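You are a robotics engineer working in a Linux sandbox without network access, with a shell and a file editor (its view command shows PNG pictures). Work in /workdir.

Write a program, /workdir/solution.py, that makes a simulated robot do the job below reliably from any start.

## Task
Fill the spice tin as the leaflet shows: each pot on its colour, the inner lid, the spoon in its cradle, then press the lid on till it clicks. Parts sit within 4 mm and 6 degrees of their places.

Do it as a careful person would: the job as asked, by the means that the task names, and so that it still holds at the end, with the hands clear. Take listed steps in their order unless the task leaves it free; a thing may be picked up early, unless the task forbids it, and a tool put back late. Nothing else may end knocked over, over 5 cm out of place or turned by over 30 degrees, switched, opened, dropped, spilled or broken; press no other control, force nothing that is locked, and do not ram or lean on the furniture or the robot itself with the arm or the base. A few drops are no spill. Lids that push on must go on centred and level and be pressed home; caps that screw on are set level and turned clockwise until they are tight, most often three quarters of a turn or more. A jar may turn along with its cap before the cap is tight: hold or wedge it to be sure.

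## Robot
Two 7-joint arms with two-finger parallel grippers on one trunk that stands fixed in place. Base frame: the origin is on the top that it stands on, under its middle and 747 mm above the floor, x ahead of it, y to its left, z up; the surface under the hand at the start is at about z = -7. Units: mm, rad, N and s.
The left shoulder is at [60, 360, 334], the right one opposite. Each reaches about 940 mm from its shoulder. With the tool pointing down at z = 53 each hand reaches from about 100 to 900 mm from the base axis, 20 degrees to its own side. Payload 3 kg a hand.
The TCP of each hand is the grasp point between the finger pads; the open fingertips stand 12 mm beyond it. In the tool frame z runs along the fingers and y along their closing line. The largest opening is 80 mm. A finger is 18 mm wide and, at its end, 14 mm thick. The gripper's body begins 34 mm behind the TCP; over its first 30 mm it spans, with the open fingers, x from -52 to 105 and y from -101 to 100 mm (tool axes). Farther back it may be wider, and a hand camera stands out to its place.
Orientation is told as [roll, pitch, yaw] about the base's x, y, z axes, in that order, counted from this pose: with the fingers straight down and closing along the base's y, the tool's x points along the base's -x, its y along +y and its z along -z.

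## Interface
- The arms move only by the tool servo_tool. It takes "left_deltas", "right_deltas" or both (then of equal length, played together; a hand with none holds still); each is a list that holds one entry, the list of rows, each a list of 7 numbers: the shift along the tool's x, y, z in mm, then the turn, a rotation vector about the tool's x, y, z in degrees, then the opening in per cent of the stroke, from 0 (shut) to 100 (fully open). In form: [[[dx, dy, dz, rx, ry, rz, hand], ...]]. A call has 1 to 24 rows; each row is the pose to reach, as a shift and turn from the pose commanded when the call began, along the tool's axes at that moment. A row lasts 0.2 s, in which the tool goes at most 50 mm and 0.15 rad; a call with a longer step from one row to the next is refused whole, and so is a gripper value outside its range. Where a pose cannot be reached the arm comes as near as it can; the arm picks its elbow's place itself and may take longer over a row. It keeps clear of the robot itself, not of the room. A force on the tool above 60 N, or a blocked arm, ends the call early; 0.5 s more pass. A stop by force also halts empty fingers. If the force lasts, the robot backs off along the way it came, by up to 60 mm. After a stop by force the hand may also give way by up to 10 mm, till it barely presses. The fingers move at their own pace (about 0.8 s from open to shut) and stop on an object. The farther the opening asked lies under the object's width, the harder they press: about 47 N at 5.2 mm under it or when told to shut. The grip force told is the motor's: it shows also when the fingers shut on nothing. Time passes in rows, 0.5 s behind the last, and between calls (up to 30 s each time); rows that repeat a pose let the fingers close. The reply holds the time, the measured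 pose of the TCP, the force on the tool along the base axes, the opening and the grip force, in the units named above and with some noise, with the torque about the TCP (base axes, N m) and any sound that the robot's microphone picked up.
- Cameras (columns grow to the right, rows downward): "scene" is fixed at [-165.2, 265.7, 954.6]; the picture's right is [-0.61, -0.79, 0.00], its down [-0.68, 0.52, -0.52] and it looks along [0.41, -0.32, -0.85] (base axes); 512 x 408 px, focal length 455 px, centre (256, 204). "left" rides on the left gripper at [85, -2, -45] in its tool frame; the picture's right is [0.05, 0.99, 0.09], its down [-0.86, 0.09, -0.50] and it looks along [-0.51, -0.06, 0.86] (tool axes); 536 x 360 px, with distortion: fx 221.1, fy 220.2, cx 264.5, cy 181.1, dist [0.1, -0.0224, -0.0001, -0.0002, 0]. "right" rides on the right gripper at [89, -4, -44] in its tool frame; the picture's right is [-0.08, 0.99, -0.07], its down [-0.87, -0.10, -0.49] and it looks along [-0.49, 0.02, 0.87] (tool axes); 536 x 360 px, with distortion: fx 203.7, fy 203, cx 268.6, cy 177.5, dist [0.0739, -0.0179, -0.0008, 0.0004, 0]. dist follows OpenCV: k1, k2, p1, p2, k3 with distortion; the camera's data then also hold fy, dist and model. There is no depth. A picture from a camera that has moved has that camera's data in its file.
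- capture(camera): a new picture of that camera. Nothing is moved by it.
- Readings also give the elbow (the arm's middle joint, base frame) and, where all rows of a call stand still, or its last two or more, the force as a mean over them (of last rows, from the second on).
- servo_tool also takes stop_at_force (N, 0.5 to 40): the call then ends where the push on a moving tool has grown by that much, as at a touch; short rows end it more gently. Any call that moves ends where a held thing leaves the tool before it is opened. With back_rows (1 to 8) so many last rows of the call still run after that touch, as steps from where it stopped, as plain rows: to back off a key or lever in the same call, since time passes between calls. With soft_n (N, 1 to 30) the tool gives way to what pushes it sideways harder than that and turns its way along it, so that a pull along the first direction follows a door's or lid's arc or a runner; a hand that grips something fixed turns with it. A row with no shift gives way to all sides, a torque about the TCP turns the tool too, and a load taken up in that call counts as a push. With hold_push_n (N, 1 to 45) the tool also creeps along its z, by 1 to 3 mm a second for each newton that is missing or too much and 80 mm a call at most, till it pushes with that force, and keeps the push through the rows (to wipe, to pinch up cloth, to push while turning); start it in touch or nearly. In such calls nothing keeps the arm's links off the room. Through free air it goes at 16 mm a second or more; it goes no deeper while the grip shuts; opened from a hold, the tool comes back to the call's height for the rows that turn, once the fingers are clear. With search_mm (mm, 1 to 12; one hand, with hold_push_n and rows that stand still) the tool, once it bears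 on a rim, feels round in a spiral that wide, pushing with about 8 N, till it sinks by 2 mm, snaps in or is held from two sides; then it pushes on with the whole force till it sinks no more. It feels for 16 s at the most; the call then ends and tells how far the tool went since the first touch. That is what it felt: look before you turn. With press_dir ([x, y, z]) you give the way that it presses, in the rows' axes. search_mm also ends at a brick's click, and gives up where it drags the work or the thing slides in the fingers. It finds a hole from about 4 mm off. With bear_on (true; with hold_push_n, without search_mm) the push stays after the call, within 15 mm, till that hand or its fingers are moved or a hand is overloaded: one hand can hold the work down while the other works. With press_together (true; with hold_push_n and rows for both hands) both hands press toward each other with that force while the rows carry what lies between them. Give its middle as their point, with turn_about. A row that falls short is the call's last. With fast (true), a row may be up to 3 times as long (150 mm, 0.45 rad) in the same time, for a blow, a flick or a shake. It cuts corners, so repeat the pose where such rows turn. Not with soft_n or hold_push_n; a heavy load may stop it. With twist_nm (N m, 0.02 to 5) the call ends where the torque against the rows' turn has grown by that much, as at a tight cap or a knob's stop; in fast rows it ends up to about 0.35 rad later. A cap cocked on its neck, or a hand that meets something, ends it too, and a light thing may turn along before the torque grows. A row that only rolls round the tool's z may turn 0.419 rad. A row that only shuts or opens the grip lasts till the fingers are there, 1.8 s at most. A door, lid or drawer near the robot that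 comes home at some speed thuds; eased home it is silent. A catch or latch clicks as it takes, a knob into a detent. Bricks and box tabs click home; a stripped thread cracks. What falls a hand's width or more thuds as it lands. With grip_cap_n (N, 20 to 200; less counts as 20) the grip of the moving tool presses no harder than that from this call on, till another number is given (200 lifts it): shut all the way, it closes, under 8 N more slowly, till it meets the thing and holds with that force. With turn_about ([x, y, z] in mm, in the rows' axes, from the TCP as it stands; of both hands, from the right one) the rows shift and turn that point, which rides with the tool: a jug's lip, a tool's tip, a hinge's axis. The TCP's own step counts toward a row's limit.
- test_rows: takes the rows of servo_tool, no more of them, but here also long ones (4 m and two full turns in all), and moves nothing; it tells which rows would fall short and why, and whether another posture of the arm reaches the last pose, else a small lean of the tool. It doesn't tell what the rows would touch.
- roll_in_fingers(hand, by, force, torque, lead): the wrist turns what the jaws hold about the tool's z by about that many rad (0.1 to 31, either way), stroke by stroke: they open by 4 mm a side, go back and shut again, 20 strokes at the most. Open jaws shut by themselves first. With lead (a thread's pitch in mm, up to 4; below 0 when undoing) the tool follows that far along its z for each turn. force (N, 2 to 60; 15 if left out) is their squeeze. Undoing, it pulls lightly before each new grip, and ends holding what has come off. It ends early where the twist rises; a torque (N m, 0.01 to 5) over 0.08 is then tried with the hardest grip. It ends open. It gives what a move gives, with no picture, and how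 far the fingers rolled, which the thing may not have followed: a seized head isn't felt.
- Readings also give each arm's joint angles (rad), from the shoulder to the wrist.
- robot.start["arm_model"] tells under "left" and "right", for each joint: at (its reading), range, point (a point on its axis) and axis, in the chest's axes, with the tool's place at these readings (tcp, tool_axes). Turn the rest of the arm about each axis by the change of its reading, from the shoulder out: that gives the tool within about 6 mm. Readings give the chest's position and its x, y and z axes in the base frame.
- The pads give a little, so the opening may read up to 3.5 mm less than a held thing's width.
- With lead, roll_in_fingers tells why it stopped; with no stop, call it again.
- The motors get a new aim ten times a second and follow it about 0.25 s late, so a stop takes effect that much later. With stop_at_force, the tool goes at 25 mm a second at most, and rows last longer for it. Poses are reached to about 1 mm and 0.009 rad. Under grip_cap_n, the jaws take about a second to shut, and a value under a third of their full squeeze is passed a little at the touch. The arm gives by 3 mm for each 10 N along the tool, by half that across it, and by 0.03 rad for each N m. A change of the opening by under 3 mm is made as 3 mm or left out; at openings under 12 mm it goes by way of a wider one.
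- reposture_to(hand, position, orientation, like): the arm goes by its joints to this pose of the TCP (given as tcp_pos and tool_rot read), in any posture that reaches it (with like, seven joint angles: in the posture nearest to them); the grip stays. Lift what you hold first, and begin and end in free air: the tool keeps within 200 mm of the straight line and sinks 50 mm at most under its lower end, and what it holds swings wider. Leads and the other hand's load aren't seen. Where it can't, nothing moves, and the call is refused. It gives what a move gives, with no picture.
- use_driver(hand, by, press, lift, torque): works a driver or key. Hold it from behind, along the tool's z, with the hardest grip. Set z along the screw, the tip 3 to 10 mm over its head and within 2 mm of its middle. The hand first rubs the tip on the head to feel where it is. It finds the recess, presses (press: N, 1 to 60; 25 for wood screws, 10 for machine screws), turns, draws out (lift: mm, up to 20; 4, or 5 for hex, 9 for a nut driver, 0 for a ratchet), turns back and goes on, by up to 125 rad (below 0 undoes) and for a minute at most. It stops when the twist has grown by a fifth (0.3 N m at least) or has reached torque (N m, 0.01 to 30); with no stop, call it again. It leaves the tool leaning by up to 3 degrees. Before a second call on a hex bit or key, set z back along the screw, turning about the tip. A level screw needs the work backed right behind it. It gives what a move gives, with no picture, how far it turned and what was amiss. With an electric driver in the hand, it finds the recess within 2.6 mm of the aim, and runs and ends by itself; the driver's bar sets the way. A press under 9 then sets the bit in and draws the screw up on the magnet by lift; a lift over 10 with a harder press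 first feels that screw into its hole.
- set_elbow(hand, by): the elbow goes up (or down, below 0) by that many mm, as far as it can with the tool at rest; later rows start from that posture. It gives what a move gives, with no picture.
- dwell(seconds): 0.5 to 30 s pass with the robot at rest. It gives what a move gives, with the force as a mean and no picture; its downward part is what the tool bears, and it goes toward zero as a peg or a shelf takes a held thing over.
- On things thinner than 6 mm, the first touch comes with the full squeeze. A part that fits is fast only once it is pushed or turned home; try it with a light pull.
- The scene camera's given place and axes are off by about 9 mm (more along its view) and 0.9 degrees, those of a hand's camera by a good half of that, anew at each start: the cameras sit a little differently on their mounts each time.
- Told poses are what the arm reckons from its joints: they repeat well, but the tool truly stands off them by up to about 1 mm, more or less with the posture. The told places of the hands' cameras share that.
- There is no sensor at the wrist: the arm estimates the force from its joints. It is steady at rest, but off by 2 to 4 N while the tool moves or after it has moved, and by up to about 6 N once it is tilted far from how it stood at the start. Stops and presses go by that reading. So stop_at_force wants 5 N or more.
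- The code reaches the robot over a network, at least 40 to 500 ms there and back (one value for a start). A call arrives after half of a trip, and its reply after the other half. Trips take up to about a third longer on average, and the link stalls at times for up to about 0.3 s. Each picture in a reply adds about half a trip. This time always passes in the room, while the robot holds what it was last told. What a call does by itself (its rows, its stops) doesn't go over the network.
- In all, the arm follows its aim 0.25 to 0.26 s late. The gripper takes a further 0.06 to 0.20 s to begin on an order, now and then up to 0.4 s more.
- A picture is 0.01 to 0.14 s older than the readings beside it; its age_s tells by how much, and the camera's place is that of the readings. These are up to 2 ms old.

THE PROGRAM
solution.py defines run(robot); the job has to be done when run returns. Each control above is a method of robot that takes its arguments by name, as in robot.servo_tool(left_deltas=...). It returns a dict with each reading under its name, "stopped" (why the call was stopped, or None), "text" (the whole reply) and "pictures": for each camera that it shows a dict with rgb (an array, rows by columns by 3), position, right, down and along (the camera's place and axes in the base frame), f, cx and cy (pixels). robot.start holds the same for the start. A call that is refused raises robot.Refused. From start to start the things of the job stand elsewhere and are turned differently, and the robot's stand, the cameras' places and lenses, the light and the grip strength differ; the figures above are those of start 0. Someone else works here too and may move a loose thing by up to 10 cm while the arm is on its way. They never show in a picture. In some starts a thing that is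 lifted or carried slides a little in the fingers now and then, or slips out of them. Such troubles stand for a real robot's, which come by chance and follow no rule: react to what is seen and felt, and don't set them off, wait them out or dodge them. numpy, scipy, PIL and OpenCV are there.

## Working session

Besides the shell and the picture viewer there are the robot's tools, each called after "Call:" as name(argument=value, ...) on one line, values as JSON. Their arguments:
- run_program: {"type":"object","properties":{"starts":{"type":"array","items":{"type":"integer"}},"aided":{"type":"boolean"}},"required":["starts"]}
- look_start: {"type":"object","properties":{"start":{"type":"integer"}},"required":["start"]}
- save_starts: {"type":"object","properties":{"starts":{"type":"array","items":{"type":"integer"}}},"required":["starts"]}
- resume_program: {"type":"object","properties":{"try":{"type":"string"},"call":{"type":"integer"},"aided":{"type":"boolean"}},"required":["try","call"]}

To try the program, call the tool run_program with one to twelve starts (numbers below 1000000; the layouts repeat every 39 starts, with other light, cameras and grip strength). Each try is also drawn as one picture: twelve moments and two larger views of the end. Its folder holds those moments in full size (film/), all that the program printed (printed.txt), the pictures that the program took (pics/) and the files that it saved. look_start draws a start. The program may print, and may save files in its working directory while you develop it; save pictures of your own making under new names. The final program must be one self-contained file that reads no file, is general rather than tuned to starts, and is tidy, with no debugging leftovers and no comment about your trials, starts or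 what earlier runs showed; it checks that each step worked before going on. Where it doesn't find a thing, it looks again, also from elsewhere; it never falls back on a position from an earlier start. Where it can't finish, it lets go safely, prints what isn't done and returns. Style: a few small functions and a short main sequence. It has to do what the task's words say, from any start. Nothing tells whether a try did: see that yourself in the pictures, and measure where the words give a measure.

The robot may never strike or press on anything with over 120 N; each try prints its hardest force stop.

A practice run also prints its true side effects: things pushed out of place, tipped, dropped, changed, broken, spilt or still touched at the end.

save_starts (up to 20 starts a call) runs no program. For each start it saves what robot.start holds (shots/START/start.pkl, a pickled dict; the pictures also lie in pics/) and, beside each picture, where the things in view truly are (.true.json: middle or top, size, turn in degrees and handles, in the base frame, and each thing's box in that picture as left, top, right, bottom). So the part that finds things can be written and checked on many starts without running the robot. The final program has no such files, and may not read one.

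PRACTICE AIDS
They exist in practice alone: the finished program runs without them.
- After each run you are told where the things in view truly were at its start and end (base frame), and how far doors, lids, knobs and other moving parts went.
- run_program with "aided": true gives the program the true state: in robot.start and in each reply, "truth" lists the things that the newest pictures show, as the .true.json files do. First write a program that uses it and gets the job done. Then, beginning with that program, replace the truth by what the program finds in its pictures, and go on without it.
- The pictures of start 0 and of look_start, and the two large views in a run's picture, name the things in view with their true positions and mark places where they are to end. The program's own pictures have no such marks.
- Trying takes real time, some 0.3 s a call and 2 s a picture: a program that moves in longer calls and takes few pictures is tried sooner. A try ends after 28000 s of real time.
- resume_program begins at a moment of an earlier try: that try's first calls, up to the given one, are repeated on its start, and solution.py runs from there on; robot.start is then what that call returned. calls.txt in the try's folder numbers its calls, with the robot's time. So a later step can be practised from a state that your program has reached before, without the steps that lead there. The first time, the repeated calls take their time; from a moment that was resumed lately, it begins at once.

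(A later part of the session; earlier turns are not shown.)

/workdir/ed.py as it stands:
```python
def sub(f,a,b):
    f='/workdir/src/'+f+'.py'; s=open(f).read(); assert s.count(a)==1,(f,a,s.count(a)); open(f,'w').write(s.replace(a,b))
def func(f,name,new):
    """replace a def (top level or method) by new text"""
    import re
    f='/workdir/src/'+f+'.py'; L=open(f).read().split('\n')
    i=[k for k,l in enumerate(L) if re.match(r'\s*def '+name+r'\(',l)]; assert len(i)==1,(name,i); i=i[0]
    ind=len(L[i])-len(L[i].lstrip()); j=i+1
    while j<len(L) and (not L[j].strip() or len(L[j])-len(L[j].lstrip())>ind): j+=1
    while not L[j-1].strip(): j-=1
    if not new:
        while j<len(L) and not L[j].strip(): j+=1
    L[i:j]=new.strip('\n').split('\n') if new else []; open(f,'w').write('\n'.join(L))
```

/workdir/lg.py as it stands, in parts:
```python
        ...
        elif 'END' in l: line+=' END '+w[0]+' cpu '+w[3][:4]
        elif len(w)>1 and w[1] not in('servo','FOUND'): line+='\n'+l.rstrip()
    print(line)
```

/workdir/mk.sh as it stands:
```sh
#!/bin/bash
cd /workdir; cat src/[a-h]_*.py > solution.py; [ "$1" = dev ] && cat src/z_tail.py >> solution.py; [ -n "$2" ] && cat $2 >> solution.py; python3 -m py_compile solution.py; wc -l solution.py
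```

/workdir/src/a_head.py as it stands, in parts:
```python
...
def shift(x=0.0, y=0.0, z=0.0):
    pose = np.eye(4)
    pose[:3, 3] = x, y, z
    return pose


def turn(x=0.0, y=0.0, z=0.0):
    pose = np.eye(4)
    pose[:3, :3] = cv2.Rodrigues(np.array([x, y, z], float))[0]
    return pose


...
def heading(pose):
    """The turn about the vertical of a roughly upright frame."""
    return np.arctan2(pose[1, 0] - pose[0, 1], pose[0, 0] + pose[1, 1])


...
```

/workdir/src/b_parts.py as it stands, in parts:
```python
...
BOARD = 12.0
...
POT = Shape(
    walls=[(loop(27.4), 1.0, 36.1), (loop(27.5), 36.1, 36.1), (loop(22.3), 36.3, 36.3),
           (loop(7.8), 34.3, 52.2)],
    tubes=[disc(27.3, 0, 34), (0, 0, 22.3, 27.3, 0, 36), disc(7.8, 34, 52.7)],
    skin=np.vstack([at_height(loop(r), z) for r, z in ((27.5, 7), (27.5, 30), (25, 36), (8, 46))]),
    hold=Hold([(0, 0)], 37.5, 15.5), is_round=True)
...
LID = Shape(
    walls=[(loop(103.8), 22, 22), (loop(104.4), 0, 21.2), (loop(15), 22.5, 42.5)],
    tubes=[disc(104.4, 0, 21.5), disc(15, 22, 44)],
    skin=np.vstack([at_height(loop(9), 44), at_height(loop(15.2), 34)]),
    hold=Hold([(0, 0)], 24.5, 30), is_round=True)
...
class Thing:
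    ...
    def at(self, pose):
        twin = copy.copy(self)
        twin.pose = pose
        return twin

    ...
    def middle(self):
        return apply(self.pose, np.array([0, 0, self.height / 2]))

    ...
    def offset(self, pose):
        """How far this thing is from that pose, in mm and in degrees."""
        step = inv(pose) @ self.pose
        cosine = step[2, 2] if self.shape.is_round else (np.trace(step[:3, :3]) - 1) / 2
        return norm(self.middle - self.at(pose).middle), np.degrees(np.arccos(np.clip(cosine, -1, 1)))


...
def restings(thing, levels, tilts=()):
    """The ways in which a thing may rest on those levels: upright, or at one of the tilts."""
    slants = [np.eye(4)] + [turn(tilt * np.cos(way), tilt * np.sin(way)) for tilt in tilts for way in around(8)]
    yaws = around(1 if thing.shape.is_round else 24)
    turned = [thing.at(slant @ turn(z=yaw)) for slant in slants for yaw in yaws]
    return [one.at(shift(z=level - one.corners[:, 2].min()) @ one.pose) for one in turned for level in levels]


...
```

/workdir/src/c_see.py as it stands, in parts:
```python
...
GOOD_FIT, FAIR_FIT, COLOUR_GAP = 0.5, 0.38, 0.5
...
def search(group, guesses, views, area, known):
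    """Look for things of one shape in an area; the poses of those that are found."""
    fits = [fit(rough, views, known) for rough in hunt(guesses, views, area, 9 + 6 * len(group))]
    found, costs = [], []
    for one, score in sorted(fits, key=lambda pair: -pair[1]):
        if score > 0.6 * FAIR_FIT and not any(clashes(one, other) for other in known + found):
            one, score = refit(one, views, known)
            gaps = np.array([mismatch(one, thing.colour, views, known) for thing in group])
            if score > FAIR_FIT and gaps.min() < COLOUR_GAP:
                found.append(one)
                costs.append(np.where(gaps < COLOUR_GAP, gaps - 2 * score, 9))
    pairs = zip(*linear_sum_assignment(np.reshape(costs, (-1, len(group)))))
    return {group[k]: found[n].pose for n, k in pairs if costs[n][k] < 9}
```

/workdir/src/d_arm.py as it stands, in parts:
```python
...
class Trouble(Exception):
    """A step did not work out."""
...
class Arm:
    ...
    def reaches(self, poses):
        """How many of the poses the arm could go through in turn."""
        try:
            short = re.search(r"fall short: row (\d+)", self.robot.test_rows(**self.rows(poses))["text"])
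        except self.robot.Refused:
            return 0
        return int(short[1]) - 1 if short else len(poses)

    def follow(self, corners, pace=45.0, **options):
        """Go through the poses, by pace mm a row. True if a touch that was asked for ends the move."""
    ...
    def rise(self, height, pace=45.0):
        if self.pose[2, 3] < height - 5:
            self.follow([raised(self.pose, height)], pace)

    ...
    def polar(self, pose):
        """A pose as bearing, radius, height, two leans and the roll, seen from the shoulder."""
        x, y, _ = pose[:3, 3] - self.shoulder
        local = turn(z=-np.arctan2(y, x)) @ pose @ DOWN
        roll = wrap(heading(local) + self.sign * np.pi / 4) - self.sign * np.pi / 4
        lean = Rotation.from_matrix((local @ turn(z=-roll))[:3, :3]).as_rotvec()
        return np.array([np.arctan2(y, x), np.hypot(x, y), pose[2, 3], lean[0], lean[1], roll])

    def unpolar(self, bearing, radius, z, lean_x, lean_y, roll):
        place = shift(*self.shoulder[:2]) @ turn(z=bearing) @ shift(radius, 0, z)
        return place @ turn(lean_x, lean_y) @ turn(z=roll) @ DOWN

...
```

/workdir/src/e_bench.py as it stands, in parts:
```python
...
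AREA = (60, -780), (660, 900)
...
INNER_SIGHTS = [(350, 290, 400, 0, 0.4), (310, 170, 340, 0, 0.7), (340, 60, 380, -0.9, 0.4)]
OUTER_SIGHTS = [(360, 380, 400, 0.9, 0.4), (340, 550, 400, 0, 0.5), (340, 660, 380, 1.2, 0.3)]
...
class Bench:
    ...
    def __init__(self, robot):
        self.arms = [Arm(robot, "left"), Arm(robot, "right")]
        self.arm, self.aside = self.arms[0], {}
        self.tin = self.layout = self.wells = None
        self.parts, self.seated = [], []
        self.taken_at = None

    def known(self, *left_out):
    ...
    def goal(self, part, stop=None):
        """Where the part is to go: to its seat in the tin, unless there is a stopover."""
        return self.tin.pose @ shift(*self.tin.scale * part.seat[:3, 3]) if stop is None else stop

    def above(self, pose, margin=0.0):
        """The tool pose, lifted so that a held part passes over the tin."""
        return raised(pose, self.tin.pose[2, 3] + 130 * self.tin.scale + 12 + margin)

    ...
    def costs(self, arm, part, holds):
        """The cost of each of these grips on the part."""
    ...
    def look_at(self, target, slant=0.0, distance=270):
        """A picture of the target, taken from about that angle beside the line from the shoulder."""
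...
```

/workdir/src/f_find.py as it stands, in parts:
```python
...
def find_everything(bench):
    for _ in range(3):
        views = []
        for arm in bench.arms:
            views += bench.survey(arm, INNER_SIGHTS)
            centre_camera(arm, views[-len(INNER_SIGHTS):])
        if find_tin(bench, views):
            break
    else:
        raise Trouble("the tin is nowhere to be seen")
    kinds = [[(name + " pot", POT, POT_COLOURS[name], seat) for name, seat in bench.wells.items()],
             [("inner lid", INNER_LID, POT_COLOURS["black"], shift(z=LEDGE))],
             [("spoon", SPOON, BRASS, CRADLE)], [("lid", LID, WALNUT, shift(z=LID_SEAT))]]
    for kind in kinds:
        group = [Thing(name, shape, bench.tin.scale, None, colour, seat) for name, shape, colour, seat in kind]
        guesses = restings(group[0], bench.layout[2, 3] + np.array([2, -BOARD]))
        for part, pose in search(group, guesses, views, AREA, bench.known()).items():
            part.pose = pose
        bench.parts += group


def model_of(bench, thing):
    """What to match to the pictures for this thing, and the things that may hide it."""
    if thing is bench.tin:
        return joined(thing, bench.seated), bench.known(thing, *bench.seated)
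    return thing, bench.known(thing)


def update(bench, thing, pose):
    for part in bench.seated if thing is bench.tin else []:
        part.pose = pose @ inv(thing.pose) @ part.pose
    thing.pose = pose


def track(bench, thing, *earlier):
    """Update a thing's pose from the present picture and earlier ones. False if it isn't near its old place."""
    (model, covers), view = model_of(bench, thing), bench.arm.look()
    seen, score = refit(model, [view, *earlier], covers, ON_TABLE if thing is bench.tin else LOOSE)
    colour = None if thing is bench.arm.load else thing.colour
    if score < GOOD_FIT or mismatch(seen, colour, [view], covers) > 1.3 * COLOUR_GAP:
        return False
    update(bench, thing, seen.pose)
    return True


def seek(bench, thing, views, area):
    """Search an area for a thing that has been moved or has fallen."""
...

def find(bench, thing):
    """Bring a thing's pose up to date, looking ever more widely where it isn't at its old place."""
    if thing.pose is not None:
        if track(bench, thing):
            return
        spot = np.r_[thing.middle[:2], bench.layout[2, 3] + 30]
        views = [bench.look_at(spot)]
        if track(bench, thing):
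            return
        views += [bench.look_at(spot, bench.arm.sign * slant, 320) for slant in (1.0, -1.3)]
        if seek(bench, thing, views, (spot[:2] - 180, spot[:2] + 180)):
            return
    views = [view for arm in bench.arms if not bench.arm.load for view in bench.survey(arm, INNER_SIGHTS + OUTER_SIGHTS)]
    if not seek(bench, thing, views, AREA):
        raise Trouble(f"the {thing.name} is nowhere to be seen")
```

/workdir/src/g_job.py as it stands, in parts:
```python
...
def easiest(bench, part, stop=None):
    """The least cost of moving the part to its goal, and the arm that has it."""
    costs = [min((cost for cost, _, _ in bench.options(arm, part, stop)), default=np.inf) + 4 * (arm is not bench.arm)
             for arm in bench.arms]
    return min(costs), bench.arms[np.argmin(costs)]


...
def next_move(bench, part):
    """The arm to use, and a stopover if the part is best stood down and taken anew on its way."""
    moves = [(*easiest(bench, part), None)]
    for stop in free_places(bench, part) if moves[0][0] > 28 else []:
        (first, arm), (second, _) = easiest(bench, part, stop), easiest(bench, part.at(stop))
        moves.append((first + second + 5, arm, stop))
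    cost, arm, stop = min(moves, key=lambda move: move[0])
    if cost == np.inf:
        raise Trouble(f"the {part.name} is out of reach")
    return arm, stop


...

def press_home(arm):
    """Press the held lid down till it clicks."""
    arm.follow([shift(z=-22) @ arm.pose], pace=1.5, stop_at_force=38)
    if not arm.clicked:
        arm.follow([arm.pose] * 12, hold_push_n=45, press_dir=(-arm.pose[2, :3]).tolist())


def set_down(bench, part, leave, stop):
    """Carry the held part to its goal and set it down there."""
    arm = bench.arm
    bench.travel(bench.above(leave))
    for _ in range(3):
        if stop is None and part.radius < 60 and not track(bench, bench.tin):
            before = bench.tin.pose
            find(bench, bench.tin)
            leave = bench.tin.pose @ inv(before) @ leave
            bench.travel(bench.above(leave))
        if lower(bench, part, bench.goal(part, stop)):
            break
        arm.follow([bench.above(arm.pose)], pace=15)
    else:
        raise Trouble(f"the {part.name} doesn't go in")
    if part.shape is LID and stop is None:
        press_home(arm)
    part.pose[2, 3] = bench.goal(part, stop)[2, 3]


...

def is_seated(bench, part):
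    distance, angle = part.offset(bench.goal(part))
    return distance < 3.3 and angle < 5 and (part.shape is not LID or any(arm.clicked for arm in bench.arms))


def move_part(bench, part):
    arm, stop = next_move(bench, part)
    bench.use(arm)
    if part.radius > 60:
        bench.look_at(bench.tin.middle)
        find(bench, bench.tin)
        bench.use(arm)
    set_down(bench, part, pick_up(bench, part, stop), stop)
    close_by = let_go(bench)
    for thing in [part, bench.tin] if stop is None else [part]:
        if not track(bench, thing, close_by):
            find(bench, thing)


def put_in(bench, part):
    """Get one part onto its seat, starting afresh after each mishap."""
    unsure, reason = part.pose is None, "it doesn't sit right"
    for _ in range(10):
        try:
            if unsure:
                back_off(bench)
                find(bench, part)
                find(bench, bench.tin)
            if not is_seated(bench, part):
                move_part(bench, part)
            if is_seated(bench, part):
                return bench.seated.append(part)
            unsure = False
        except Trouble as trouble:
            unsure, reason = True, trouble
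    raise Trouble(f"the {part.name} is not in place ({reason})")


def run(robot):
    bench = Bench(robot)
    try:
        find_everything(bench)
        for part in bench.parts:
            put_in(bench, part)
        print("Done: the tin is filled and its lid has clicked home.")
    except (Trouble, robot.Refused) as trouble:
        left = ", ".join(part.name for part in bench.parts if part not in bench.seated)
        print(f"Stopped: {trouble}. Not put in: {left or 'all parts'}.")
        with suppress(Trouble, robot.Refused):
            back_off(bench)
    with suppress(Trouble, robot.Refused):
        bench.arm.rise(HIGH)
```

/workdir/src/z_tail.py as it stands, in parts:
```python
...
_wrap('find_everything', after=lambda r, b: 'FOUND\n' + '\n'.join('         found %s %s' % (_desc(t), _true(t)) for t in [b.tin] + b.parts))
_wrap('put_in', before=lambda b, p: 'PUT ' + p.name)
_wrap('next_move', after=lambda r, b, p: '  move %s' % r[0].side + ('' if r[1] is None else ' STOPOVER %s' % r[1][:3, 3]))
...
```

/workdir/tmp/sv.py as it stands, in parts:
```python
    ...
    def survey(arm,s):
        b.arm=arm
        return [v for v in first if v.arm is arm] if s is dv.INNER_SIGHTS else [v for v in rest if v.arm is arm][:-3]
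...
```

```bash
cd /workdir && python3 - <<'E'
from ed import *
sub('c_see','''"""Look for things of one shape in an area; the poses of those that are found."""''','''"""Look for things of one shape in an area. Gives a merit and a pose for each that is found."""''')
sub('c_see','found, costs = [], []','found, merits = [], []')
sub('c_see','''                costs.append(np.where(gaps < COLOUR_GAP, gaps - 2 * score, 9))
    pairs = zip(*linear_sum_assignment(np.reshape(costs, (-1, len(group)))))
    return {group[k]: found[n].pose for n, k in pairs if costs[n][k] < 9}''','''                merits.append(np.where(gaps < COLOUR_GAP, score - gaps / 2, 0))
    pairs = zip(*linear_sum_assignment(np.reshape(merits, (-1, len(group))), maximize=True))
    return {group[k]: (merits[n][k], found[n].pose) for n, k in pairs if merits[n][k]}''')
sub('f_find','for part, pose in search(','for part, (_, pose) in search(')
func('f_find','seek','''def seek(bench, thing, views, area, least_merit):
    """Search an area for a thing that has been moved or has fallen, likeliest attitudes first."""
    model, covers = model_of(bench, thing)
    board, finds = bench.layout[2, 3], [(0, None)]
    if thing is bench.tin:
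        rounds = [[model.at(shift(z=board) @ turn(z=heading(thing.pose) + yaw)) for yaw in (-0.3, 0, 0.3)]]
    else:
        tilts = (0.35, 0.8, np.pi / 2) if thing.shape is POT else (0.3,)
        rounds = [restings(thing, board + np.array(levels), slants) for levels, slants in (
            ((2, -BOARD), ()), ((thing.seat[2, 3],), ()), ((-4,), tilts), ((45,), tilts))]
    for guesses in rounds:
        finds += search([model], guesses, views, area, covers).values()
        merit, pose = max(finds, key=lambda pair: pair[0])
        if merit > GOOD_FIT:
            break
    if merit > least_merit:
        update(bench, thing, pose)
    return merit > least_merit
''')
func('f_find','find','''def find(bench, thing):
    """Bring a thing's pose up to date, looking ever more widely where it isn't at its old place."""
    views = []
    if thing.pose is not None:
        if track(bench, thing):
            return
        spot = np.r_[thing.middle[:2], bench.layout[2, 3] + 30]
        views.append(bench.look_at(spot))
        if track(bench, thing):
            return
        views += [bench.look_at(spot, bench.arm.sign * slant, 320) for slant in (1.0, -1.3)]
        if seek(bench, thing, views, (spot[:2] - 180, spot[:2] + 180), FAIR_FIT):
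            return
    for arm in [] if bench.arm.load else bench.arms:
        views += bench.survey(arm, INNER_SIGHTS + OUTER_SIGHTS)
    if not seek(bench, thing, views, AREA, FAIR_FIT - 0.1):
        raise Trouble(f"the {thing.name} is nowhere to be seen")
''')
E
./mk.sh dev
```

```text
1157 solution.py
```

Call:
run_program(starts=[35,27,0], aided=true)

```text
start 35: the program ran to its end; ended at 51 s after 36 calls; force stops 0; side effects: none; picture: runs/014_start35/film.png
truly, at the start (base frame, mm): yellow spice pot middle [429.0, 369.0, 34.0], turned -5.0 degrees; red spice pot middle [136.0, 506.0, 29.0], turned 70.0 degrees; green spice pot middle [329.0, 748.0, 23.0], turned 133.0 degrees; black spice pot middle [293.0, 612.0, 34.0], turned -57.0 degrees; blue spice pot middle [175.0, 651.0, 34.0], turned 174.0 degrees; orange spice pot middle [358.0, 543.0, 34.0], turned -36.0 degrees; purple spice pot middle [439.0, 630.0, 34.0], turned -146.0 degrees; flat inner lid middle [398.0, 135.0, 18.0], turned -168.0 degrees; brass spice spoon middle [217.0, 150.0, 19.0], turned 104.0 degrees; spice tin lid middle [211.0, -100.0, 27.0], turned 109.0 degrees; steel spice tin middle [295.0, 349.0, 44.0], turned -89.0 degrees; leaflet middle [609.0, 294.0, 130.0], turned -87.0 degrees; white prep board middle [325.0, 274.0, 7.0], turned -89.0 degrees
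truly, at the end (base frame, mm): yellow spice pot middle [429.0, 369.0, 34.0], turned -5.0 degrees; red spice pot middle [136.0, 506.0, 29.0], turned 70.0 degrees; black spice pot middle [293.0, 612.0, 34.0], turned -57.0 degrees; blue spice pot middle [175.0, 651.0, 34.0], turned 174.0 degrees; orange spice pot middle [358.0, 543.0, 34.0], turned -36.0 degrees; flat inner lid middle [398.0, 135.0, 18.0], turned -168.0 degrees; brass spice spoon middle [217.0, 150.0, 19.0], turned 104.0 degrees; spice tin lid middle [211.0, -100.0, 27.0], turned 109.0 degrees; steel spice tin middle [295.0, 349.0, 44.0], turned -89.0 degrees; white prep board middle [325.0, 274.0, 7.0], turned -89.0 degrees; leaflet middle [609.0, 294.0, 130.0], turned -87.0 degrees
Stopped: the right arm stopped: out of reach. Not put in: all parts.

start 27: the program ran to its end; ended at 46 s after 36 calls; force stops 0; side effects: none; picture: runs/014_start27/film.png
truly, at the start (base frame, mm): yellow spice pot middle [236.0, 731.0, 34.0], turned -42.0 degrees; red spice pot middle [411.0, 572.0, 34.0], turned 106.0 degrees; green spice pot middle [449.0, 658.0, 34.0], turned 114.0 degrees; black spice pot middle [319.0, 817.0, 23.0], turned 178.0 degrees; blue spice pot middle [228.0, 611.0, 34.0], turned 103.0 degrees; orange spice pot middle [439.0, 755.0, 34.0], turned 120.0 degrees; purple spice pot middle [352.0, 687.0, 34.0], turned 80.0 degrees; flat inner lid middle [418.0, 227.0, 16.0], turned 73.0 degrees; brass spice spoon middle [222.0, 221.0, 17.0], turned -91.0 degrees; spice tin lid middle [238.0, -32.0, 28.0], turned 26.0 degrees; steel spice tin middle [306.0, 429.0, 45.0], turned -91.0 degrees; white prep board middle [335.0, 349.0, 4.0], turned -91.0 degrees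; leaflet middle [620.0, 346.0, 128.0], turned -91.0 degrees
truly, at the end (base frame, mm): yellow spice pot middle [236.0, 731.0, 34.0], turned -42.0 degrees; red spice pot middle [411.0, 572.0, 34.0], turned 106.0 degrees; blue spice pot middle [228.0, 611.0, 34.0], turned 103.0 degrees; purple spice pot middle [352.0, 687.0, 34.0], turned 80.0 degrees; flat inner lid middle [418.0, 227.0, 16.0], turned 73.0 degrees; brass spice spoon middle [222.0, 221.0, 17.0], turned -91.0 degrees; spice tin lid middle [238.0, -32.0, 28.0], turned 26.0 degrees; steel spice tin middle [306.0, 429.0, 45.0], turned -91.0 degrees; white prep board middle [335.0, 349.0, 4.0], turned -91.0 degrees; leaflet middle [620.0, 346.0, 128.0], turned -91.0 degrees
Stopped: the right arm stopped: out of reach. Not put in: all parts.

start 0: the program ran to its end; ended at 1147 s after 841 calls; force stops 0; side effects: none; picture: runs/014_start0/film.png
truly, at the start (base frame, mm): yellow spice pot middle [266.0, 57.0, 33.0], turned -82.0 degrees; red spice pot middle [343.0, 222.0, 33.0], turned 108.0 degrees; green spice pot middle [206.0, 200.0, 33.0], turned -145.0 degrees; black spice pot middle [373.0, 127.0, 33.0], turned 120.0 degrees; blue spice pot middle [491.0, 21.0, 33.0], turned -176.0 degrees; orange spice pot middle [469.0, 185.0, 33.0], turned 12.0 degrees; purple spice pot middle [372.0, 312.0, 22.0], turned 144.0 degrees; flat inner lid middle [421.0, -303.0, 14.0], turned 163.0 degrees; brass spice spoon middle [260.0, -284.0, 16.0], turned -88.0 degrees; spice tin lid middle [268.0, -535.0, 25.0], turned 90.0 degrees; leaflet middle [654.0, -156.0, 126.0], turned -88.0 degrees; white prep board middle [362.0, -157.0, 2.0], turned -88.0 degrees; steel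 spice tin middle [331.0, -82.0, 44.0], turned -88.0 degrees
truly, at the end (base frame, mm): spice tin lid middle [332.0, -82.0, 97.0], turned 138.0 degrees; green t-shirt middle [454.0, -819.0, -5.0], its own corners (two of the hem, then the upper outer ends) [[312.0, -1030.0, -5.0], [613.0, -1018.0, -4.0], [680.0, -709.0, -4.0], [220.0, -727.0, -4.0]], the middle of its top edge [447.0, -639.0, -5.0], 100% lying open; wooden tasting tray middle [520.0, 845.0, 4.0], turned -91.0 degrees; white spoon middle [510.0, 835.0, 4.0], turned -76.0 degrees
Stopped: the lid is not in place (the tin is nowhere to be seen). Not put in: lid.
```

```bash
cd /workdir && ./lg.py 014
```

```text
== 014_start0
 ~ ~ ~ s1.086/sc0.87 ~ ~ ~ s1.084/sc0.83 [spoon c[ 258.6 -285.1 13.1] yaw-88.0 tilt0.0 ERR [-1.4 -1.1 -2.9] dyaw -0.0 ttilt 0] [lid c[ 267.3 -534.9 21.3] yaw0.0 tilt3.2 ERR [-0.7 0.1 -3.7] ttilt 4 (29.2s)]
77 purple: L dz0.7 =0.9/0.0
133 red: L dz0.1 =0.7/0.0
163 yellow: L dz0.3 =0.4/0.0
192 orange: L dz0.3 =0.5/0.0
225 green: R ~ ~ dz0.4 =0.3/0.0
262 blue: R dz0.3 =0.6/0.0
293 black: R dz0.0 =0.6/0.0
324 inner: R dz3.4 =0.4/0.5
360 spoon: L ~ ~ t2 {#58 spoon ok sc0.71 mm0.07 e2.9 dt0} t1 {#59 spoon ok sc0.79 mm0.13 e0.8 dt5} {#60 tin LOST sc0.49 mm-1.00 e0.4 dt0} {#60 tin LOST sc0.49 mm-1.00 e0.4 dt0} {#62 spoon held ok sc0.65 mm0.00 e1.3 dt4} dz2.4 =1.2/1.6
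404 lid: R ~ ~ {#66 lid ok sc0.79 mm0.28 e2.7 dt1} dz0.4 (heard: snap) - - - <460.5 SEEK #73 False tin c[331.4 -82.1 44.4] yaw-86.8 tilt0.0 ERR [-0.6 -0.1 0.4] dyaw 1.2 ttilt 0 (0.5s)> ~ ~ ~ ~ <511.2 SEEK #84 False tin c[331.4 -82.1 44.4] yaw-86.8 tilt0.0 ERR [-0.6 -0.1 0.4] dyaw 1.2 ttilt 0 (4.2s)> !!511.2 TROUBLE the tin is nowhere to be seen!! - - - <533.2 SEEK #90 False tin c[331.4 -82.1 44.4] yaw-86.8 tilt0.0 ERR [-0.6 -0.1 0.4] dyaw 1.2 ttilt 0 (0.5s)> ~ ~ ~ ~ <580.9 SEEK #101 False tin c[331.4 -82.1 44.4] yaw-86.8 tilt0.0 ERR [-0.6 -0.1 0.4] dyaw 1.2 ttilt 0 (3.8s)> !!580.9 TROUBLE the tin is nowhere to be seen!! - - - <603.7 SEEK #107 False tin c[331.4 -82.1 44.4] yaw-86.8 tilt0.0 ERR [-0.6 -0.1 0.4] dyaw 1.2 ttilt 0 (0.4s)> ~ ~ ~ ~ <650.2 SEEK #118 False tin c[331.4 -82.1 44.4] yaw-86.8 tilt0.0 ERR [-0.6 -0.1 0.4] dyaw 1.2 ttilt 0 (4.5s)> !!650.2 TROUBLE the tin is nowhere to be seen!! - - - <672.4 SEEK #124 False tin c[331.4 -82.1 44.4] yaw-86.8 tilt0.0 ERR [-0.6 -0.1 0.4] dyaw 1.2 ttilt 0 (0.4s)> ~ ~ ~ ~ <720.2 SEEK #135 False tin c[331.4 -82.1 44.4] yaw-86.8 tilt0.0 ERR [-0.6 -0.1 0.4] dyaw 1.2 ttilt 0 (4.0s)> !!720.2 TROUBLE the tin is nowhere to be seen!! - - - <741.9 SEEK #141 False tin c[331.4 -82.1 44.4] yaw-86.8 tilt0.0 ERR [-0.6 -0.1 0.4] dyaw 1.2 ttilt 0 (0.4s)> ~ ~ ~ ~ <788.0 SEEK #152 False tin c[331.4 -82.1 44.4] yaw-86.8 tilt0.0 ERR [-0.6 -0.1 0.4] dyaw 1.2 ttilt 0 (3.4s)> !!788.0 TROUBLE the tin is nowhere to be seen!! - - - <810.6 SEEK #158 False tin c[331.4 -82.1 44.4] yaw-86.8 tilt0.0 ERR [-0.6 -0.1 0.4] dyaw 1.2 ttilt 0 (0.4s)> ~ ~ ~ ~ <858.6 SEEK #169 False tin c[331.4 -82.1 44.4] yaw-86.8 tilt0.0 ERR [-0.6 -0.1 0.4] dyaw 1.2 ttilt 0 (3.7s)> !!858.6 TROUBLE the tin is nowhere to be seen!! - - - <881.4 SEEK #175 False tin c[331.4 -82.1 44.4]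 yaw-86.8 tilt0.0 ERR [-0.6 -0.1 0.4] dyaw 1.2 ttilt 0 (0.4s)> ~ ~ ~ ~ <929.3 SEEK #186 False tin c[331.4 -82.1 44.4] yaw-86.8 tilt0.0 ERR [-0.6 -0.1 0.4] dyaw 1.2 ttilt 0 (3.3s)> !!929.3 TROUBLE the tin is nowhere to be seen!! - - - <951.7 SEEK #192 False tin c[331.4 -82.1 44.4] yaw-86.8 tilt0.0 ERR [-0.6 -0.1 0.4] dyaw 1.2 ttilt 0 (0.4s)> ~ ~ ~ ~ <999.7 SEEK #203 False tin c[331.4 -82.1 44.4] yaw-86.8 tilt0.0 ERR [-0.6 -0.1 0.4] dyaw 1.2 ttilt 0 (3.5s)> !!999.7 TROUBLE the tin is nowhere to be seen!! - - - <1020.9 SEEK #209 False tin c[331.4 -82.1 44.4] yaw-86.8 tilt0.0 ERR [-0.6 -0.1 0.4] dyaw 1.2 ttilt 0 (0.4s)> ~ ~ ~ ~ <1070.0 SEEK #220 False tin c[331.4 -82.1 44.4] yaw-86.8 tilt0.0 ERR [-0.6 -0.1 0.4] dyaw 1.2 ttilt 0 (3.8s)> !!1070.0 TROUBLE the tin is nowhere to be seen!! - - - <1092.9 SEEK #226 False tin c[331.4 -82.1 44.4] yaw-86.8 tilt0.0 ERR [-0.6 -0.1 0.4] dyaw 1.2 ttilt 0 (0.4s)> ~ ~ ~ ~ <1140.6 SEEK #237 False tin c[331.4 -82.1 44.4] yaw-86.8 tilt0.0 ERR [-0.6 -0.1 0.4] dyaw 1.2 ttilt 0 (4.1s)> !!1140.6 TROUBLE the tin is nowhere to be seen!! !!1140.6 TROUBLE the lid is not in place (the tin is nowhere to be seen)!! END 1147.0 cpu 92.1
== 014_start27
 ~ ~ ~ s1.057/sc0.80 ~ !!44.3 TROUBLE the right arm stopped: out of reach!! !!45.2 TROUBLE the right arm stopped: out of reach!! !!46.1 TROUBLE the right arm stopped: out of reach!! END 46.1 cpu 3.65
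== 014_start35
 ~ ~ ~ s0.950/sc0.79 ~ !!48.5 TROUBLE the right arm stopped: out of reach!! !!49.5 TROUBLE the right arm stopped: out of reach!! !!50.5 TROUBLE the right arm stopped: out of reach!! END 50.5 cpu 3.85
```

```bash
cd /workdir && for s in 27 35; do sed -n '/measure/,$p' runs/014_start$s/log.txt | sed 's/F \[[^]]*\]//' | cut -c1-260 | head -7; done; sed -n '/PUT inner/,/SEEK/p' runs/014_start0/log.txt | sed 's/ q \[[^]]*\]//' | grep -v "seated\|test" | cut -c1-170 | awk 'NR<20 || NR>45'
```

```text
  24.1   measure s1.057 sc0.80 tin c[306.2 429.6  43.8] yaw29.4 tilt0.0 ERR [ 0.2  0.6 -1.2] dyaw 120.4 ttilt 0 (0.2s)
  30.4      repos l [429.6 780.2 319.5] rot [-0.  0. 48.]  w 80.1 q [ 0.3  0.1 -1.2  2.   0.1  1.1 -0.1] 
  34.1      servo r [283.5 391.9 185.2] rot [-0. -8. 58.]  w 80.1 q [ 1.   0.9  0.4  1.2 -0.4  1.   0.5] 
  37.7      servo r [316.3 385.1 185.1] rot [ -0.  -9. 103.]  w 80.1 q [ 0.9  0.9  0.5  1.2 -0.4  1.  -0.4] 
  42.6      servo r [285.  410.5 189.6] rot [   0.   20. -137.]  w 80.1 q [ 0.9  0.9  0.7  1.2 -0.9  0.9 -2.1] 
  44.3      servo r [285.3 410.5 297.7] rot [  -0.   20. -138.]  w 80.1 q [ 0.9  0.8  0.7  1.2 -0.8  1.1 -2.2] right hand out of reach, approached as far as the arm can: row 3 (row 3: the arm would meet the other arm; short by 23.0 mm and 0.0 rad)
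  44.3 TROUBLE the right arm stopped: out of reach
  27.2   measure s0.950 sc0.79 tin c[294.2 349.3  43.7] yaw31.3 tilt0.0 ERR [-0.8  0.3 -0.3] dyaw 120.3 ttilt 0 (0.2s)
  34.0      repos l [429.3 780.  320.3] rot [ 0.  0. 49.]  w 79.9 q [ 0.4  0.2 -1.3  2.   0.2  1.1 -0.1] 
  37.7      servo r [287.6 343.7 190.5] rot [-0.  6. 41.]  w 79.9 q [ 1.   0.9  0.4  1.2 -0.2  1.3  0.6] 
  42.8      servo r [300.6 342.7 192.1] rot [ -0.   6. 132.]  w 79.9 q [ 0.9  0.9  0.5  1.2 -0.5  1.2 -0.8] 
  46.7      servo r [302.2 350.8 191.9] rot [   0.    6. -168.]  w 79.9 q [ 0.8  0.9  0.7  1.3 -0.7  1.1 -1.8] 
  48.5      servo r [301.9 350.9 299.6] rot [   0.    6. -168.]  w 79.9 q [ 0.8  0.8  0.7  1.2 -0.6  1.3 -1.8] right hand out of reach, approached as far as the arm can: row 3 (row 3: the arm would meet the other arm; short by 20.0 mm and 0.0 rad)
  48.5 TROUBLE the right arm stopped: out of reach
 324.9 PUT inner lid
 324.9   move right (0.1s)
 330.2      servo r [344.3 -67.7 239. ] rot [-0. 20. 46.] F [ 1.2  1.1 -0.9] w 25.4 
 330.2   track #52 ok sc0.73 mm0.00 tin c[330.9 -82.3  44.4] yaw-87.5 tilt0.0 ERR [-0.1 -0.3  0.4] dyaw 0.5 ttilt 0 (0.3s)
 333.2      servo r [ 421.  -304.8  157.8] rot [ 0.  0. 28.] F [0.8 0.2 0.2] w 35.4 
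 333.2   track #53 ok sc0.81 mm0.19 inner lid c[ 422.1 -302.3   13.6] yaw162.4 tilt0.0 ERR [ 1.1  0.7 -0.4] dyaw -0.6 ttilt 0 (0.1s)
 335.6      servo r [ 422.3 -301.7  156.8] rot [-0.  0. 27.] F [0.4 0.4 0.5] w 35.4 
 340.4      servo r [ 422.7 -302.4   52.4] rot [ 0. -0. 27.] F [ 0.   1.6 -0.4] w 35.4 
 340.4   track #54 ok sc0.74 mm0.19 inner lid c[ 422.1 -302.3   14.3] yaw162.3 tilt0.0 ERR [1.1 0.7 0.3] dyaw -0.7 ttilt 0 (0.1s)
 343.0      servo r [ 422.3 -301.9   21.7] rot [-0.  0. 27.] F [0.2 0.1 0.6] w 35.4 
 344.7      servo r [ 422.2 -301.9   21.8] rot [-0.  0. 27.] F [-0.6 -0.4  0.7] w 18.8 
 346.9      servo r [ 421.5 -303.1  157.7] rot [-0.  0. 27.] F [ 0.9  0.5 -2.9] w 18.8 
 351.3      servo r [330.7 -82.  156.2] rot [ -0.   0. 137.] F [ 0.7  1.  -3.1] w 18.8 
 351.3   track held #55 ok sc0.66 mm0.00 inner lid c[331.3 -82.4 149.2] yaw-86.4 tilt0.0 ERR [-0.7  0.6  0.2] dyaw 0.6 ttilt 0 (0.1s)
 354.3      servo r [330.3 -81.2 103.2] rot [ -0.   0. 136.] F [ 0.5  0.  -0.8] w 18.7 
 357.2      servo r [330.9 -82.   89.7] rot [ -0.   0. 136.] F [1.6 1.2 0.1] w 18.7 stopped in row 11 (right hand): TOUCH
 357.2   lower ok dz 3.4 (0.1s)
 358.6      servo r [330.  -81.6  89.7] rot [ -0.   0. 136.] F [1.  0.4 0.4] w 27.7 
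 359.7      servo r [330.3 -82.3 115.2] rot [ -0.   0. 136.] F [ 1.2  1.3 -1.5] w 27.7 
 402.4      servo l [ 281.  -120.3   95. ] rot [ -0. -10. -87.] F [-0.2  0.9  3.9] w 20.4 
 403.4      servo l [ 280.9 -116.   118.5] rot [ -0. -10. -87.] F [0.1 0.2 2.9] w 20.4 
 404.7      servo l [ 281.2 -115.7  157.4] rot [ -0. -10. -87.] F [-0.2  1.4  2.1] w 20.4 
 404.7   track #64 ok sc0.82 mm0.22 spoon c[279.5 -85.1  79.9] yaw-87.6 tilt0.0 ERR [ 1.5 -0.1 -0.1] dyaw 0.4 ttilt 0 (0.1s)
 404.7   track #64 ok sc0.59 mm0.00 tin c[332.2 -82.4  44.4] yaw-86.0 tilt0.0 ERR [ 1.2 -0.4  0.4] dyaw 2.0 ttilt 0 (0.5s)
 404.7 PUT lid
 404.7   move right (0.1s)
 407.1      servo l [ 281.9 -115.   320.6] rot [ -0. -10. -87.] F [-0.1  1.8  4.1] w 20.4 
 410.6      repos l [430.1 588.9 320. ] rot [-0.  0. 32.] F [0.7 2.1 2.3] w 20.4 
 414.2      repos r [346.3 -68.5 320.1] rot [ 0. -0. 46.] F [2.2 0.7 0.4] w 27.7 
 416.2      servo r [346.4 -68.1 239.1] rot [-0. 20. 45.] F [ 1.9  1.3 -0.2] w 27.7 
 416.2   track #65 ok sc0.73 mm0.00 tin c[331.4 -82.1  44.4] yaw-86.8 tilt0.0 ERR [ 0.4 -0.1  0.4] dyaw 1.2 ttilt 0 (0.3s)
 420.2      servo r [ 266.3 -534.9  155.3] rot [  3.  18. -14.] F [ 0.7  0.1 -0.6] w 48.7 
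 420.2   track #66 ok sc0.79 mm0.28 lid c[ 268.7 -535.1   22.3] yaw-0.0 tilt4.9 ERR [ 0.7 -0.1 -2.7] ttilt 4 (0.1s)
 422.6      servo r [ 267.1 -536.2  156.9] rot [  4.  18. -14.] F [2.9 0.7 0.2] w 48.7 
 426.8      servo r [ 276.7 -540.1   69.6] rot [  4.  17. -14.] F [0.1 1.6 0.7] w 48.7 
 426.8   track #67 ok sc0.67 mm0.36 lid c[ 268.5 -535.1   23.9] yaw0.0 tilt4.6 ERR [ 0.5 -0.1 -1.1] ttilt 4 (0.1s)
 429.5      servo r [ 268.  -536.8   41.3] rot [  5.  18. -13.] F [2.8 1.8 0.3] w 48.7 
 431.2      servo r [ 268.  -536.8   41.3] rot [  4.  18. -14.] F [2.6 0.1 1.3] w 32.1 
 433.2      servo r [ 267.1 -537.5  157.5] rot [  4.  18. -14.] F [ 1.7  1.1 -4.1] w 32.1 
 437.8      servo r [331.6 -80.8 157. ] rot [ 0. 20. 33.] F [-0.7  0.5 -3.5] w 32.1 
 437.8   track held #68 ok sc0.78 mm0.00 lid c[331.1 -81.  140.2] yaw-86.6 tilt0.0 ERR [ 0.1  1.  -0.8] ttilt 0 (0.1s)
 439.8      servo r [332.  -83.1 131.3] rot [ 0. 20. 33.] F [ 1.1  2.1 -2.5] w 32.1 
 442.9      servo r [331.8 -81.7 114.8] rot [ 0. 20. 33.] F [ 2.   2.5 -3. ] w 32.1 stopped in row 12 (right hand): TOUCH
 442.9   lower ok dz 0.4 (0.1s)
 445.6      servo r [332.6 -81.2 113.3] rot [ 0. 20. 33.] F [ 2.4  2.2 -5. ] w 32.1 heard: snap | stopped in row 10 (right hand): TOUCH
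 447.1      servo r [332.1 -81.9 113.4] rot [ 0. 20. 33.] F [1.8 2.6 0.4] w 41.1 
 448.1      servo r [339.7 -76.9 136.8] rot [ 0. 20. 33.] F [-0.5  1.8 -1.6] w 41.1 
 449.1      servo r [339.  -77.4 157.3] rot [ 0. 20. 33.] F [ 1.4  2.4 -0.5] w 41.1 
 449.1   track #70 ok sc0.75 mm0.14 lid c[332.2 -81.1  96.4] yaw-86.6 tilt0.0 ERR [ 0.2  0.9 -0.6] ttilt 0 (0.2s)
 449.1   track #70 LOST sc0.00 mm-1.00 tin c[331.4 -82.1  44.4] yaw-86.8 tilt0.0 ERR [-0.6 -0.1  0.4] dyaw 1.2 ttilt 0 (0.5s)
 449.1   track #70 LOST sc0.00 mm-1.00 tin c[331.4 -82.1  44.4] yaw-86.8 tilt0.0 ERR [-0.6 -0.1  0.4] dyaw 1.2 ttilt 0 (0.2s)
 452.2      servo r [345.7 -67.1 229.8] rot [ 0. 20. 45.] F [ 2.   0.8 -0.9] w 41.1 
 452.2   track #71 LOST sc0.00 mm-1.00 tin c[331.4 -82.1  44.4] yaw-86.8 tilt0.0 ERR [-0.6 -0.1  0.4] dyaw 1.2 ttilt 0 (0.2s)
 455.9      servo r [343.2 -81.7 278.1] rot [-0. 20.  1.] F [ 0.4  1.2 -0.2] w 41.1 
 460.5      servo r [324.9 -71.9 278.6] rot [ -0.  20. 121.] F [ 0.6  0.1 -0.6] w 41.1 
 460.5   SEEK #73 False tin c[331.4 -82.1  44.4] yaw-86.8 tilt0.0 ERR [-0.6 -0.1  0.4] dyaw 1.2 ttilt 0 (0.5s)
```

```bash
cd /workdir && python3 - <<'E'
from ed import *
func('d_arm','rise','''    def rise(self, height):
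        """Go up to that height, and toward half reach if the way straight up is barred."""
        bearing, radius, z, *attitude = self.polar(self.pose)
        if z < height - 5:
            tops = [self.unpolar(bearing, r, height, *attitude) for r in np.linspace(radius, 400, 3)]
            self.follow([next((top for top in tops if self.reaches([top])), tops[-1])])
''')
sub('f_find','''    if score < GOOD_FIT or mismatch''','''    if score < (FAIR_FIT if thing is bench.tin else GOOD_FIT) or mismatch''')
sub('e_bench','''        self.taken_at = None
''','''        self.taken_at, self.clicked = None, False
''')
sub('e_bench','''    def above(self, pose, margin=0.0):''','''    def is_covered(self):
        lid = self.parts[-1]
        return lid.pose is not None and norm((lid.middle - self.tin.middle)[:2]) < self.tin.radius

    def above(self, pose):''')
sub('e_bench',' + 12 + margin)',' + 12)')
sub('g_job','''    moves = [(*easiest(bench, part), None)]
''','''    moves = [(np.inf, None, None) if bench.is_covered() else (*easiest(bench, part), None)]
''')
func('g_job','press_home','''def press_home(arm):
    """Press the held lid down. True if it clicks."""
    arm.clicked = False
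    arm.follow([shift(z=-22) @ arm.pose], pace=1.5, stop_at_force=38)
    if not arm.clicked:
        arm.follow([arm.pose] * 12, hold_push_n=45, press_dir=(-arm.pose[2, :3]).tolist())
    return arm.clicked
''')
sub('g_job','        press_home(arm)\n','        bench.clicked = press_home(arm)\n')
func('g_job','is_seated','''def is_seated(bench, part):
    distance, angle = part.offset(bench.goal(part))
    return angle < 5 and (bench.clicked if part.shape is LID else distance < 3.3)
''')
sub('g_job','''    if part.radius > 60:
        bench.look_at''','''    if stop is None and part.radius > 60:
        bench.look_at''')
sub('g_job','[part, bench.tin] if stop is None else [part]','[part] if stop is not None or bench.is_covered() else [part, bench.tin]')
sub('g_job','''                find(bench, bench.tin)
            if not is_seated''','''                if not bench.is_covered():
                    find(bench, bench.tin)
            if not is_seated''')
sub('g_job','''def put_in(bench, part):''','''def put_in(bench, part, unsure):''')
sub('g_job','''    unsure, reason = part.pose is None, "it doesn't sit right"''','''    reason = "it doesn't sit right"''')
sub('g_job','''def run(robot):''','''def put_in_layer(bench, layer):
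    """Put the parts in one by one, then see that all are still in place."""
    for part in layer:
        put_in(bench, part, unsure=part.pose is None)
    bench.look_at(bench.tin.middle)
    for part in layer:
        bench.seated.remove(part)
        put_in(bench, part, unsure=not track(bench, part))


def run(robot):''')
sub('g_job','''        for part in bench.parts:
            put_in(bench, part)
''','''        *pots, inner_lid, spoon, lid = bench.parts
        for layer in (pots, [inner_lid, spoon], [lid]):
            put_in_layer(bench, layer)
''')
sub('z_tail',"before=lambda b, p: 'PUT ' + p.name","before=lambda b, p, unsure: ('PUT ' if unsure or p.offset(b.goal(p))[0] > 3.3 else 'ok ') + p.name")
E
sed -i "s/not in('servo','FOUND')/not in('servo','FOUND','ok')/" lg.py; ./mk.sh dev
```

```text
1178 solution.py
```

Call:
run_program(starts=[35,27,4], aided=true)

```text
start 35: the program ran to its end; ended at 712 s after 439 calls; force stops 0; side effects: none; picture: runs/015_start35/film.png
truly, at the start (base frame, mm): yellow spice pot middle [429.0, 369.0, 34.0], turned -5.0 degrees; red spice pot middle [136.0, 506.0, 29.0], turned 70.0 degrees; green spice pot middle [329.0, 748.0, 23.0], turned 133.0 degrees; black spice pot middle [293.0, 612.0, 34.0], turned -57.0 degrees; blue spice pot middle [175.0, 651.0, 34.0], turned 174.0 degrees; orange spice pot middle [358.0, 543.0, 34.0], turned -36.0 degrees; purple spice pot middle [439.0, 630.0, 34.0], turned -146.0 degrees; flat inner lid middle [398.0, 135.0, 18.0], turned -168.0 degrees; brass spice spoon middle [217.0, 150.0, 19.0], turned 104.0 degrees; spice tin lid middle [211.0, -100.0, 27.0], turned 109.0 degrees; steel spice tin middle [295.0, 349.0, 44.0], turned -89.0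 degrees; leaflet middle [609.0, 294.0, 130.0], turned -87.0 degrees; white prep board middle [325.0, 274.0, 7.0], turned -89.0 degrees
truly, at the end (base frame, mm): spice tin lid middle [295.0, 351.0, 90.0], turned 170.0 degrees; steel spice tin middle [295.0, 351.0, 44.0], turned -89.0 degrees; white prep board middle [325.0, 274.0, 7.0], turned -89.0 degrees; green t-shirt middle [403.0, -390.0, 0.0], its own corners (two of the hem, then the upper outer ends) [[256.0, -597.0, -1.0], [557.0, -591.0, 0.0], [631.0, -284.0, 1.0], [171.0, -293.0, 1.0]], the middle of its top edge [399.0, -209.0, -1.0], 100% lying open; leaflet middle [609.0, 294.0, 130.0], turned -87.0 degrees
Done: the tin is filled and its lid has clicked home.

start 27: the program ran to its end; ended at 544 s after 376 calls; force stops 0; side effects: none; picture: runs/015_start27/film.png
truly, at the start (base frame, mm): yellow spice pot middle [236.0, 731.0, 34.0], turned -42.0 degrees; red spice pot middle [411.0, 572.0, 34.0], turned 106.0 degrees; green spice pot middle [449.0, 658.0, 34.0], turned 114.0 degrees; black spice pot middle [319.0, 817.0, 23.0], turned 178.0 degrees; blue spice pot middle [228.0, 611.0, 34.0], turned 103.0 degrees; orange spice pot middle [439.0, 755.0, 34.0], turned 120.0 degrees; purple spice pot middle [352.0, 687.0, 34.0], turned 80.0 degrees; flat inner lid middle [418.0, 227.0, 16.0], turned 73.0 degrees; brass spice spoon middle [222.0, 221.0, 17.0], turned -91.0 degrees; spice tin lid middle [238.0, -32.0, 28.0], turned 26.0 degrees; steel spice tin middle [306.0, 429.0, 45.0], turned -91.0 degrees; white prep board middle [335.0, 349.0, 4.0], turned -91.0 degrees; leaflet middle [620.0, 346.0, 128.0], turned -91.0 degrees
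truly, at the end (base frame, mm): flat inner lid middle [306.0, 430.0, 79.0], turned -90.0 degrees; brass spice spoon middle [255.0, 430.0, 80.0], turned -90.0 degrees; spice tin lid middle [238.0, -32.0, 28.0], turned 26.0 degrees; green t-shirt middle [394.0, -317.0, -2.0], its own corners (two of the hem, then the upper outer ends) [[241.0, -520.0, -3.0], [542.0, -523.0, -2.0], [625.0, -218.0, -2.0], [164.0, -213.0, -2.0]], the middle of its top edge [395.0, -136.0, -3.0], 100% lying open; white prep board middle [335.0, 349.0, 4.0], turned -91.0 degrees
Stopped: the lid is not in place (the right arm stopped: stopped in row 2 (right hand): the arm was blocked (forearm on something outside); the commanded pose is now the measured one). Not put in: lid.

start 4: the program ran to its end; ended at 403 s after 267 calls; force stops 0; side effects: none; picture: runs/015_start4/film.png
truly, at the start (base frame, mm): yellow spice pot middle [346.0, 306.0, 20.0], turned 33.0 degrees; green spice pot middle [450.0, 294.0, 20.0], turned -6.0 degrees; black spice pot middle [294.0, 197.0, 31.0], turned 114.0 degrees; blue spice pot middle [527.0, 176.0, 31.0], turned 56.0 degrees; orange spice pot middle [343.0, 131.0, 31.0], turned 105.0 degrees; purple spice pot middle [401.0, 202.0, 31.0], turned -11.0 degrees; flat inner lid middle [399.0, -309.0, 12.0], turned -47.0 degrees; brass spice spoon middle [210.0, -290.0, 13.0], turned -95.0 degrees; spice tin lid middle [189.0, -564.0, 23.0], turned -178.0 degrees; leaflet middle [619.0, -202.0, 124.0], turned -95.0 degrees; steel spice tin middle [312.0, -98.0, 42.0], turned -95.0 degrees; white prep board middle [335.0, -177.0, 0.0], turned -95.0 degrees
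truly, at the end (base frame, mm): yellow spice pot middle [346.0, 306.0, 20.0], turned 33.0 degrees; red spice pot middle [209.0, 146.0, 31.0], turned -100.0 degrees; green spice pot middle [450.0, 294.0, 20.0], turned -6.0 degrees; black spice pot middle [294.0, 197.0, 31.0], turned 114.0 degrees; blue spice pot middle [527.0, 176.0, 31.0], turned 56.0 degrees; orange spice pot middle [343.0, 131.0, 31.0], turned 105.0 degrees; purple spice pot middle [307.0, -156.0, 36.0], turned 18.0 degrees; flat inner lid middle [399.0, -309.0, 12.0], turned -47.0 degrees; brass spice spoon middle [210.0, -290.0, 13.0], turned -95.0 degrees; spice tin lid middle [189.0, -564.0, 23.0], turned -178.0 degrees; steel spice tin middle [312.0, -98.0, 42.0], turned -95.0 degrees; wooden tasting tray middle [646.0, 818.0, 0.0], turned -97.0 degrees
Stopped: the purple pot is not in place (the purple pot is out of reach). Not put in: purple pot, red pot, yellow pot, orange pot, green pot, blue pot, black pot, inner lid, spoon, lid.
```

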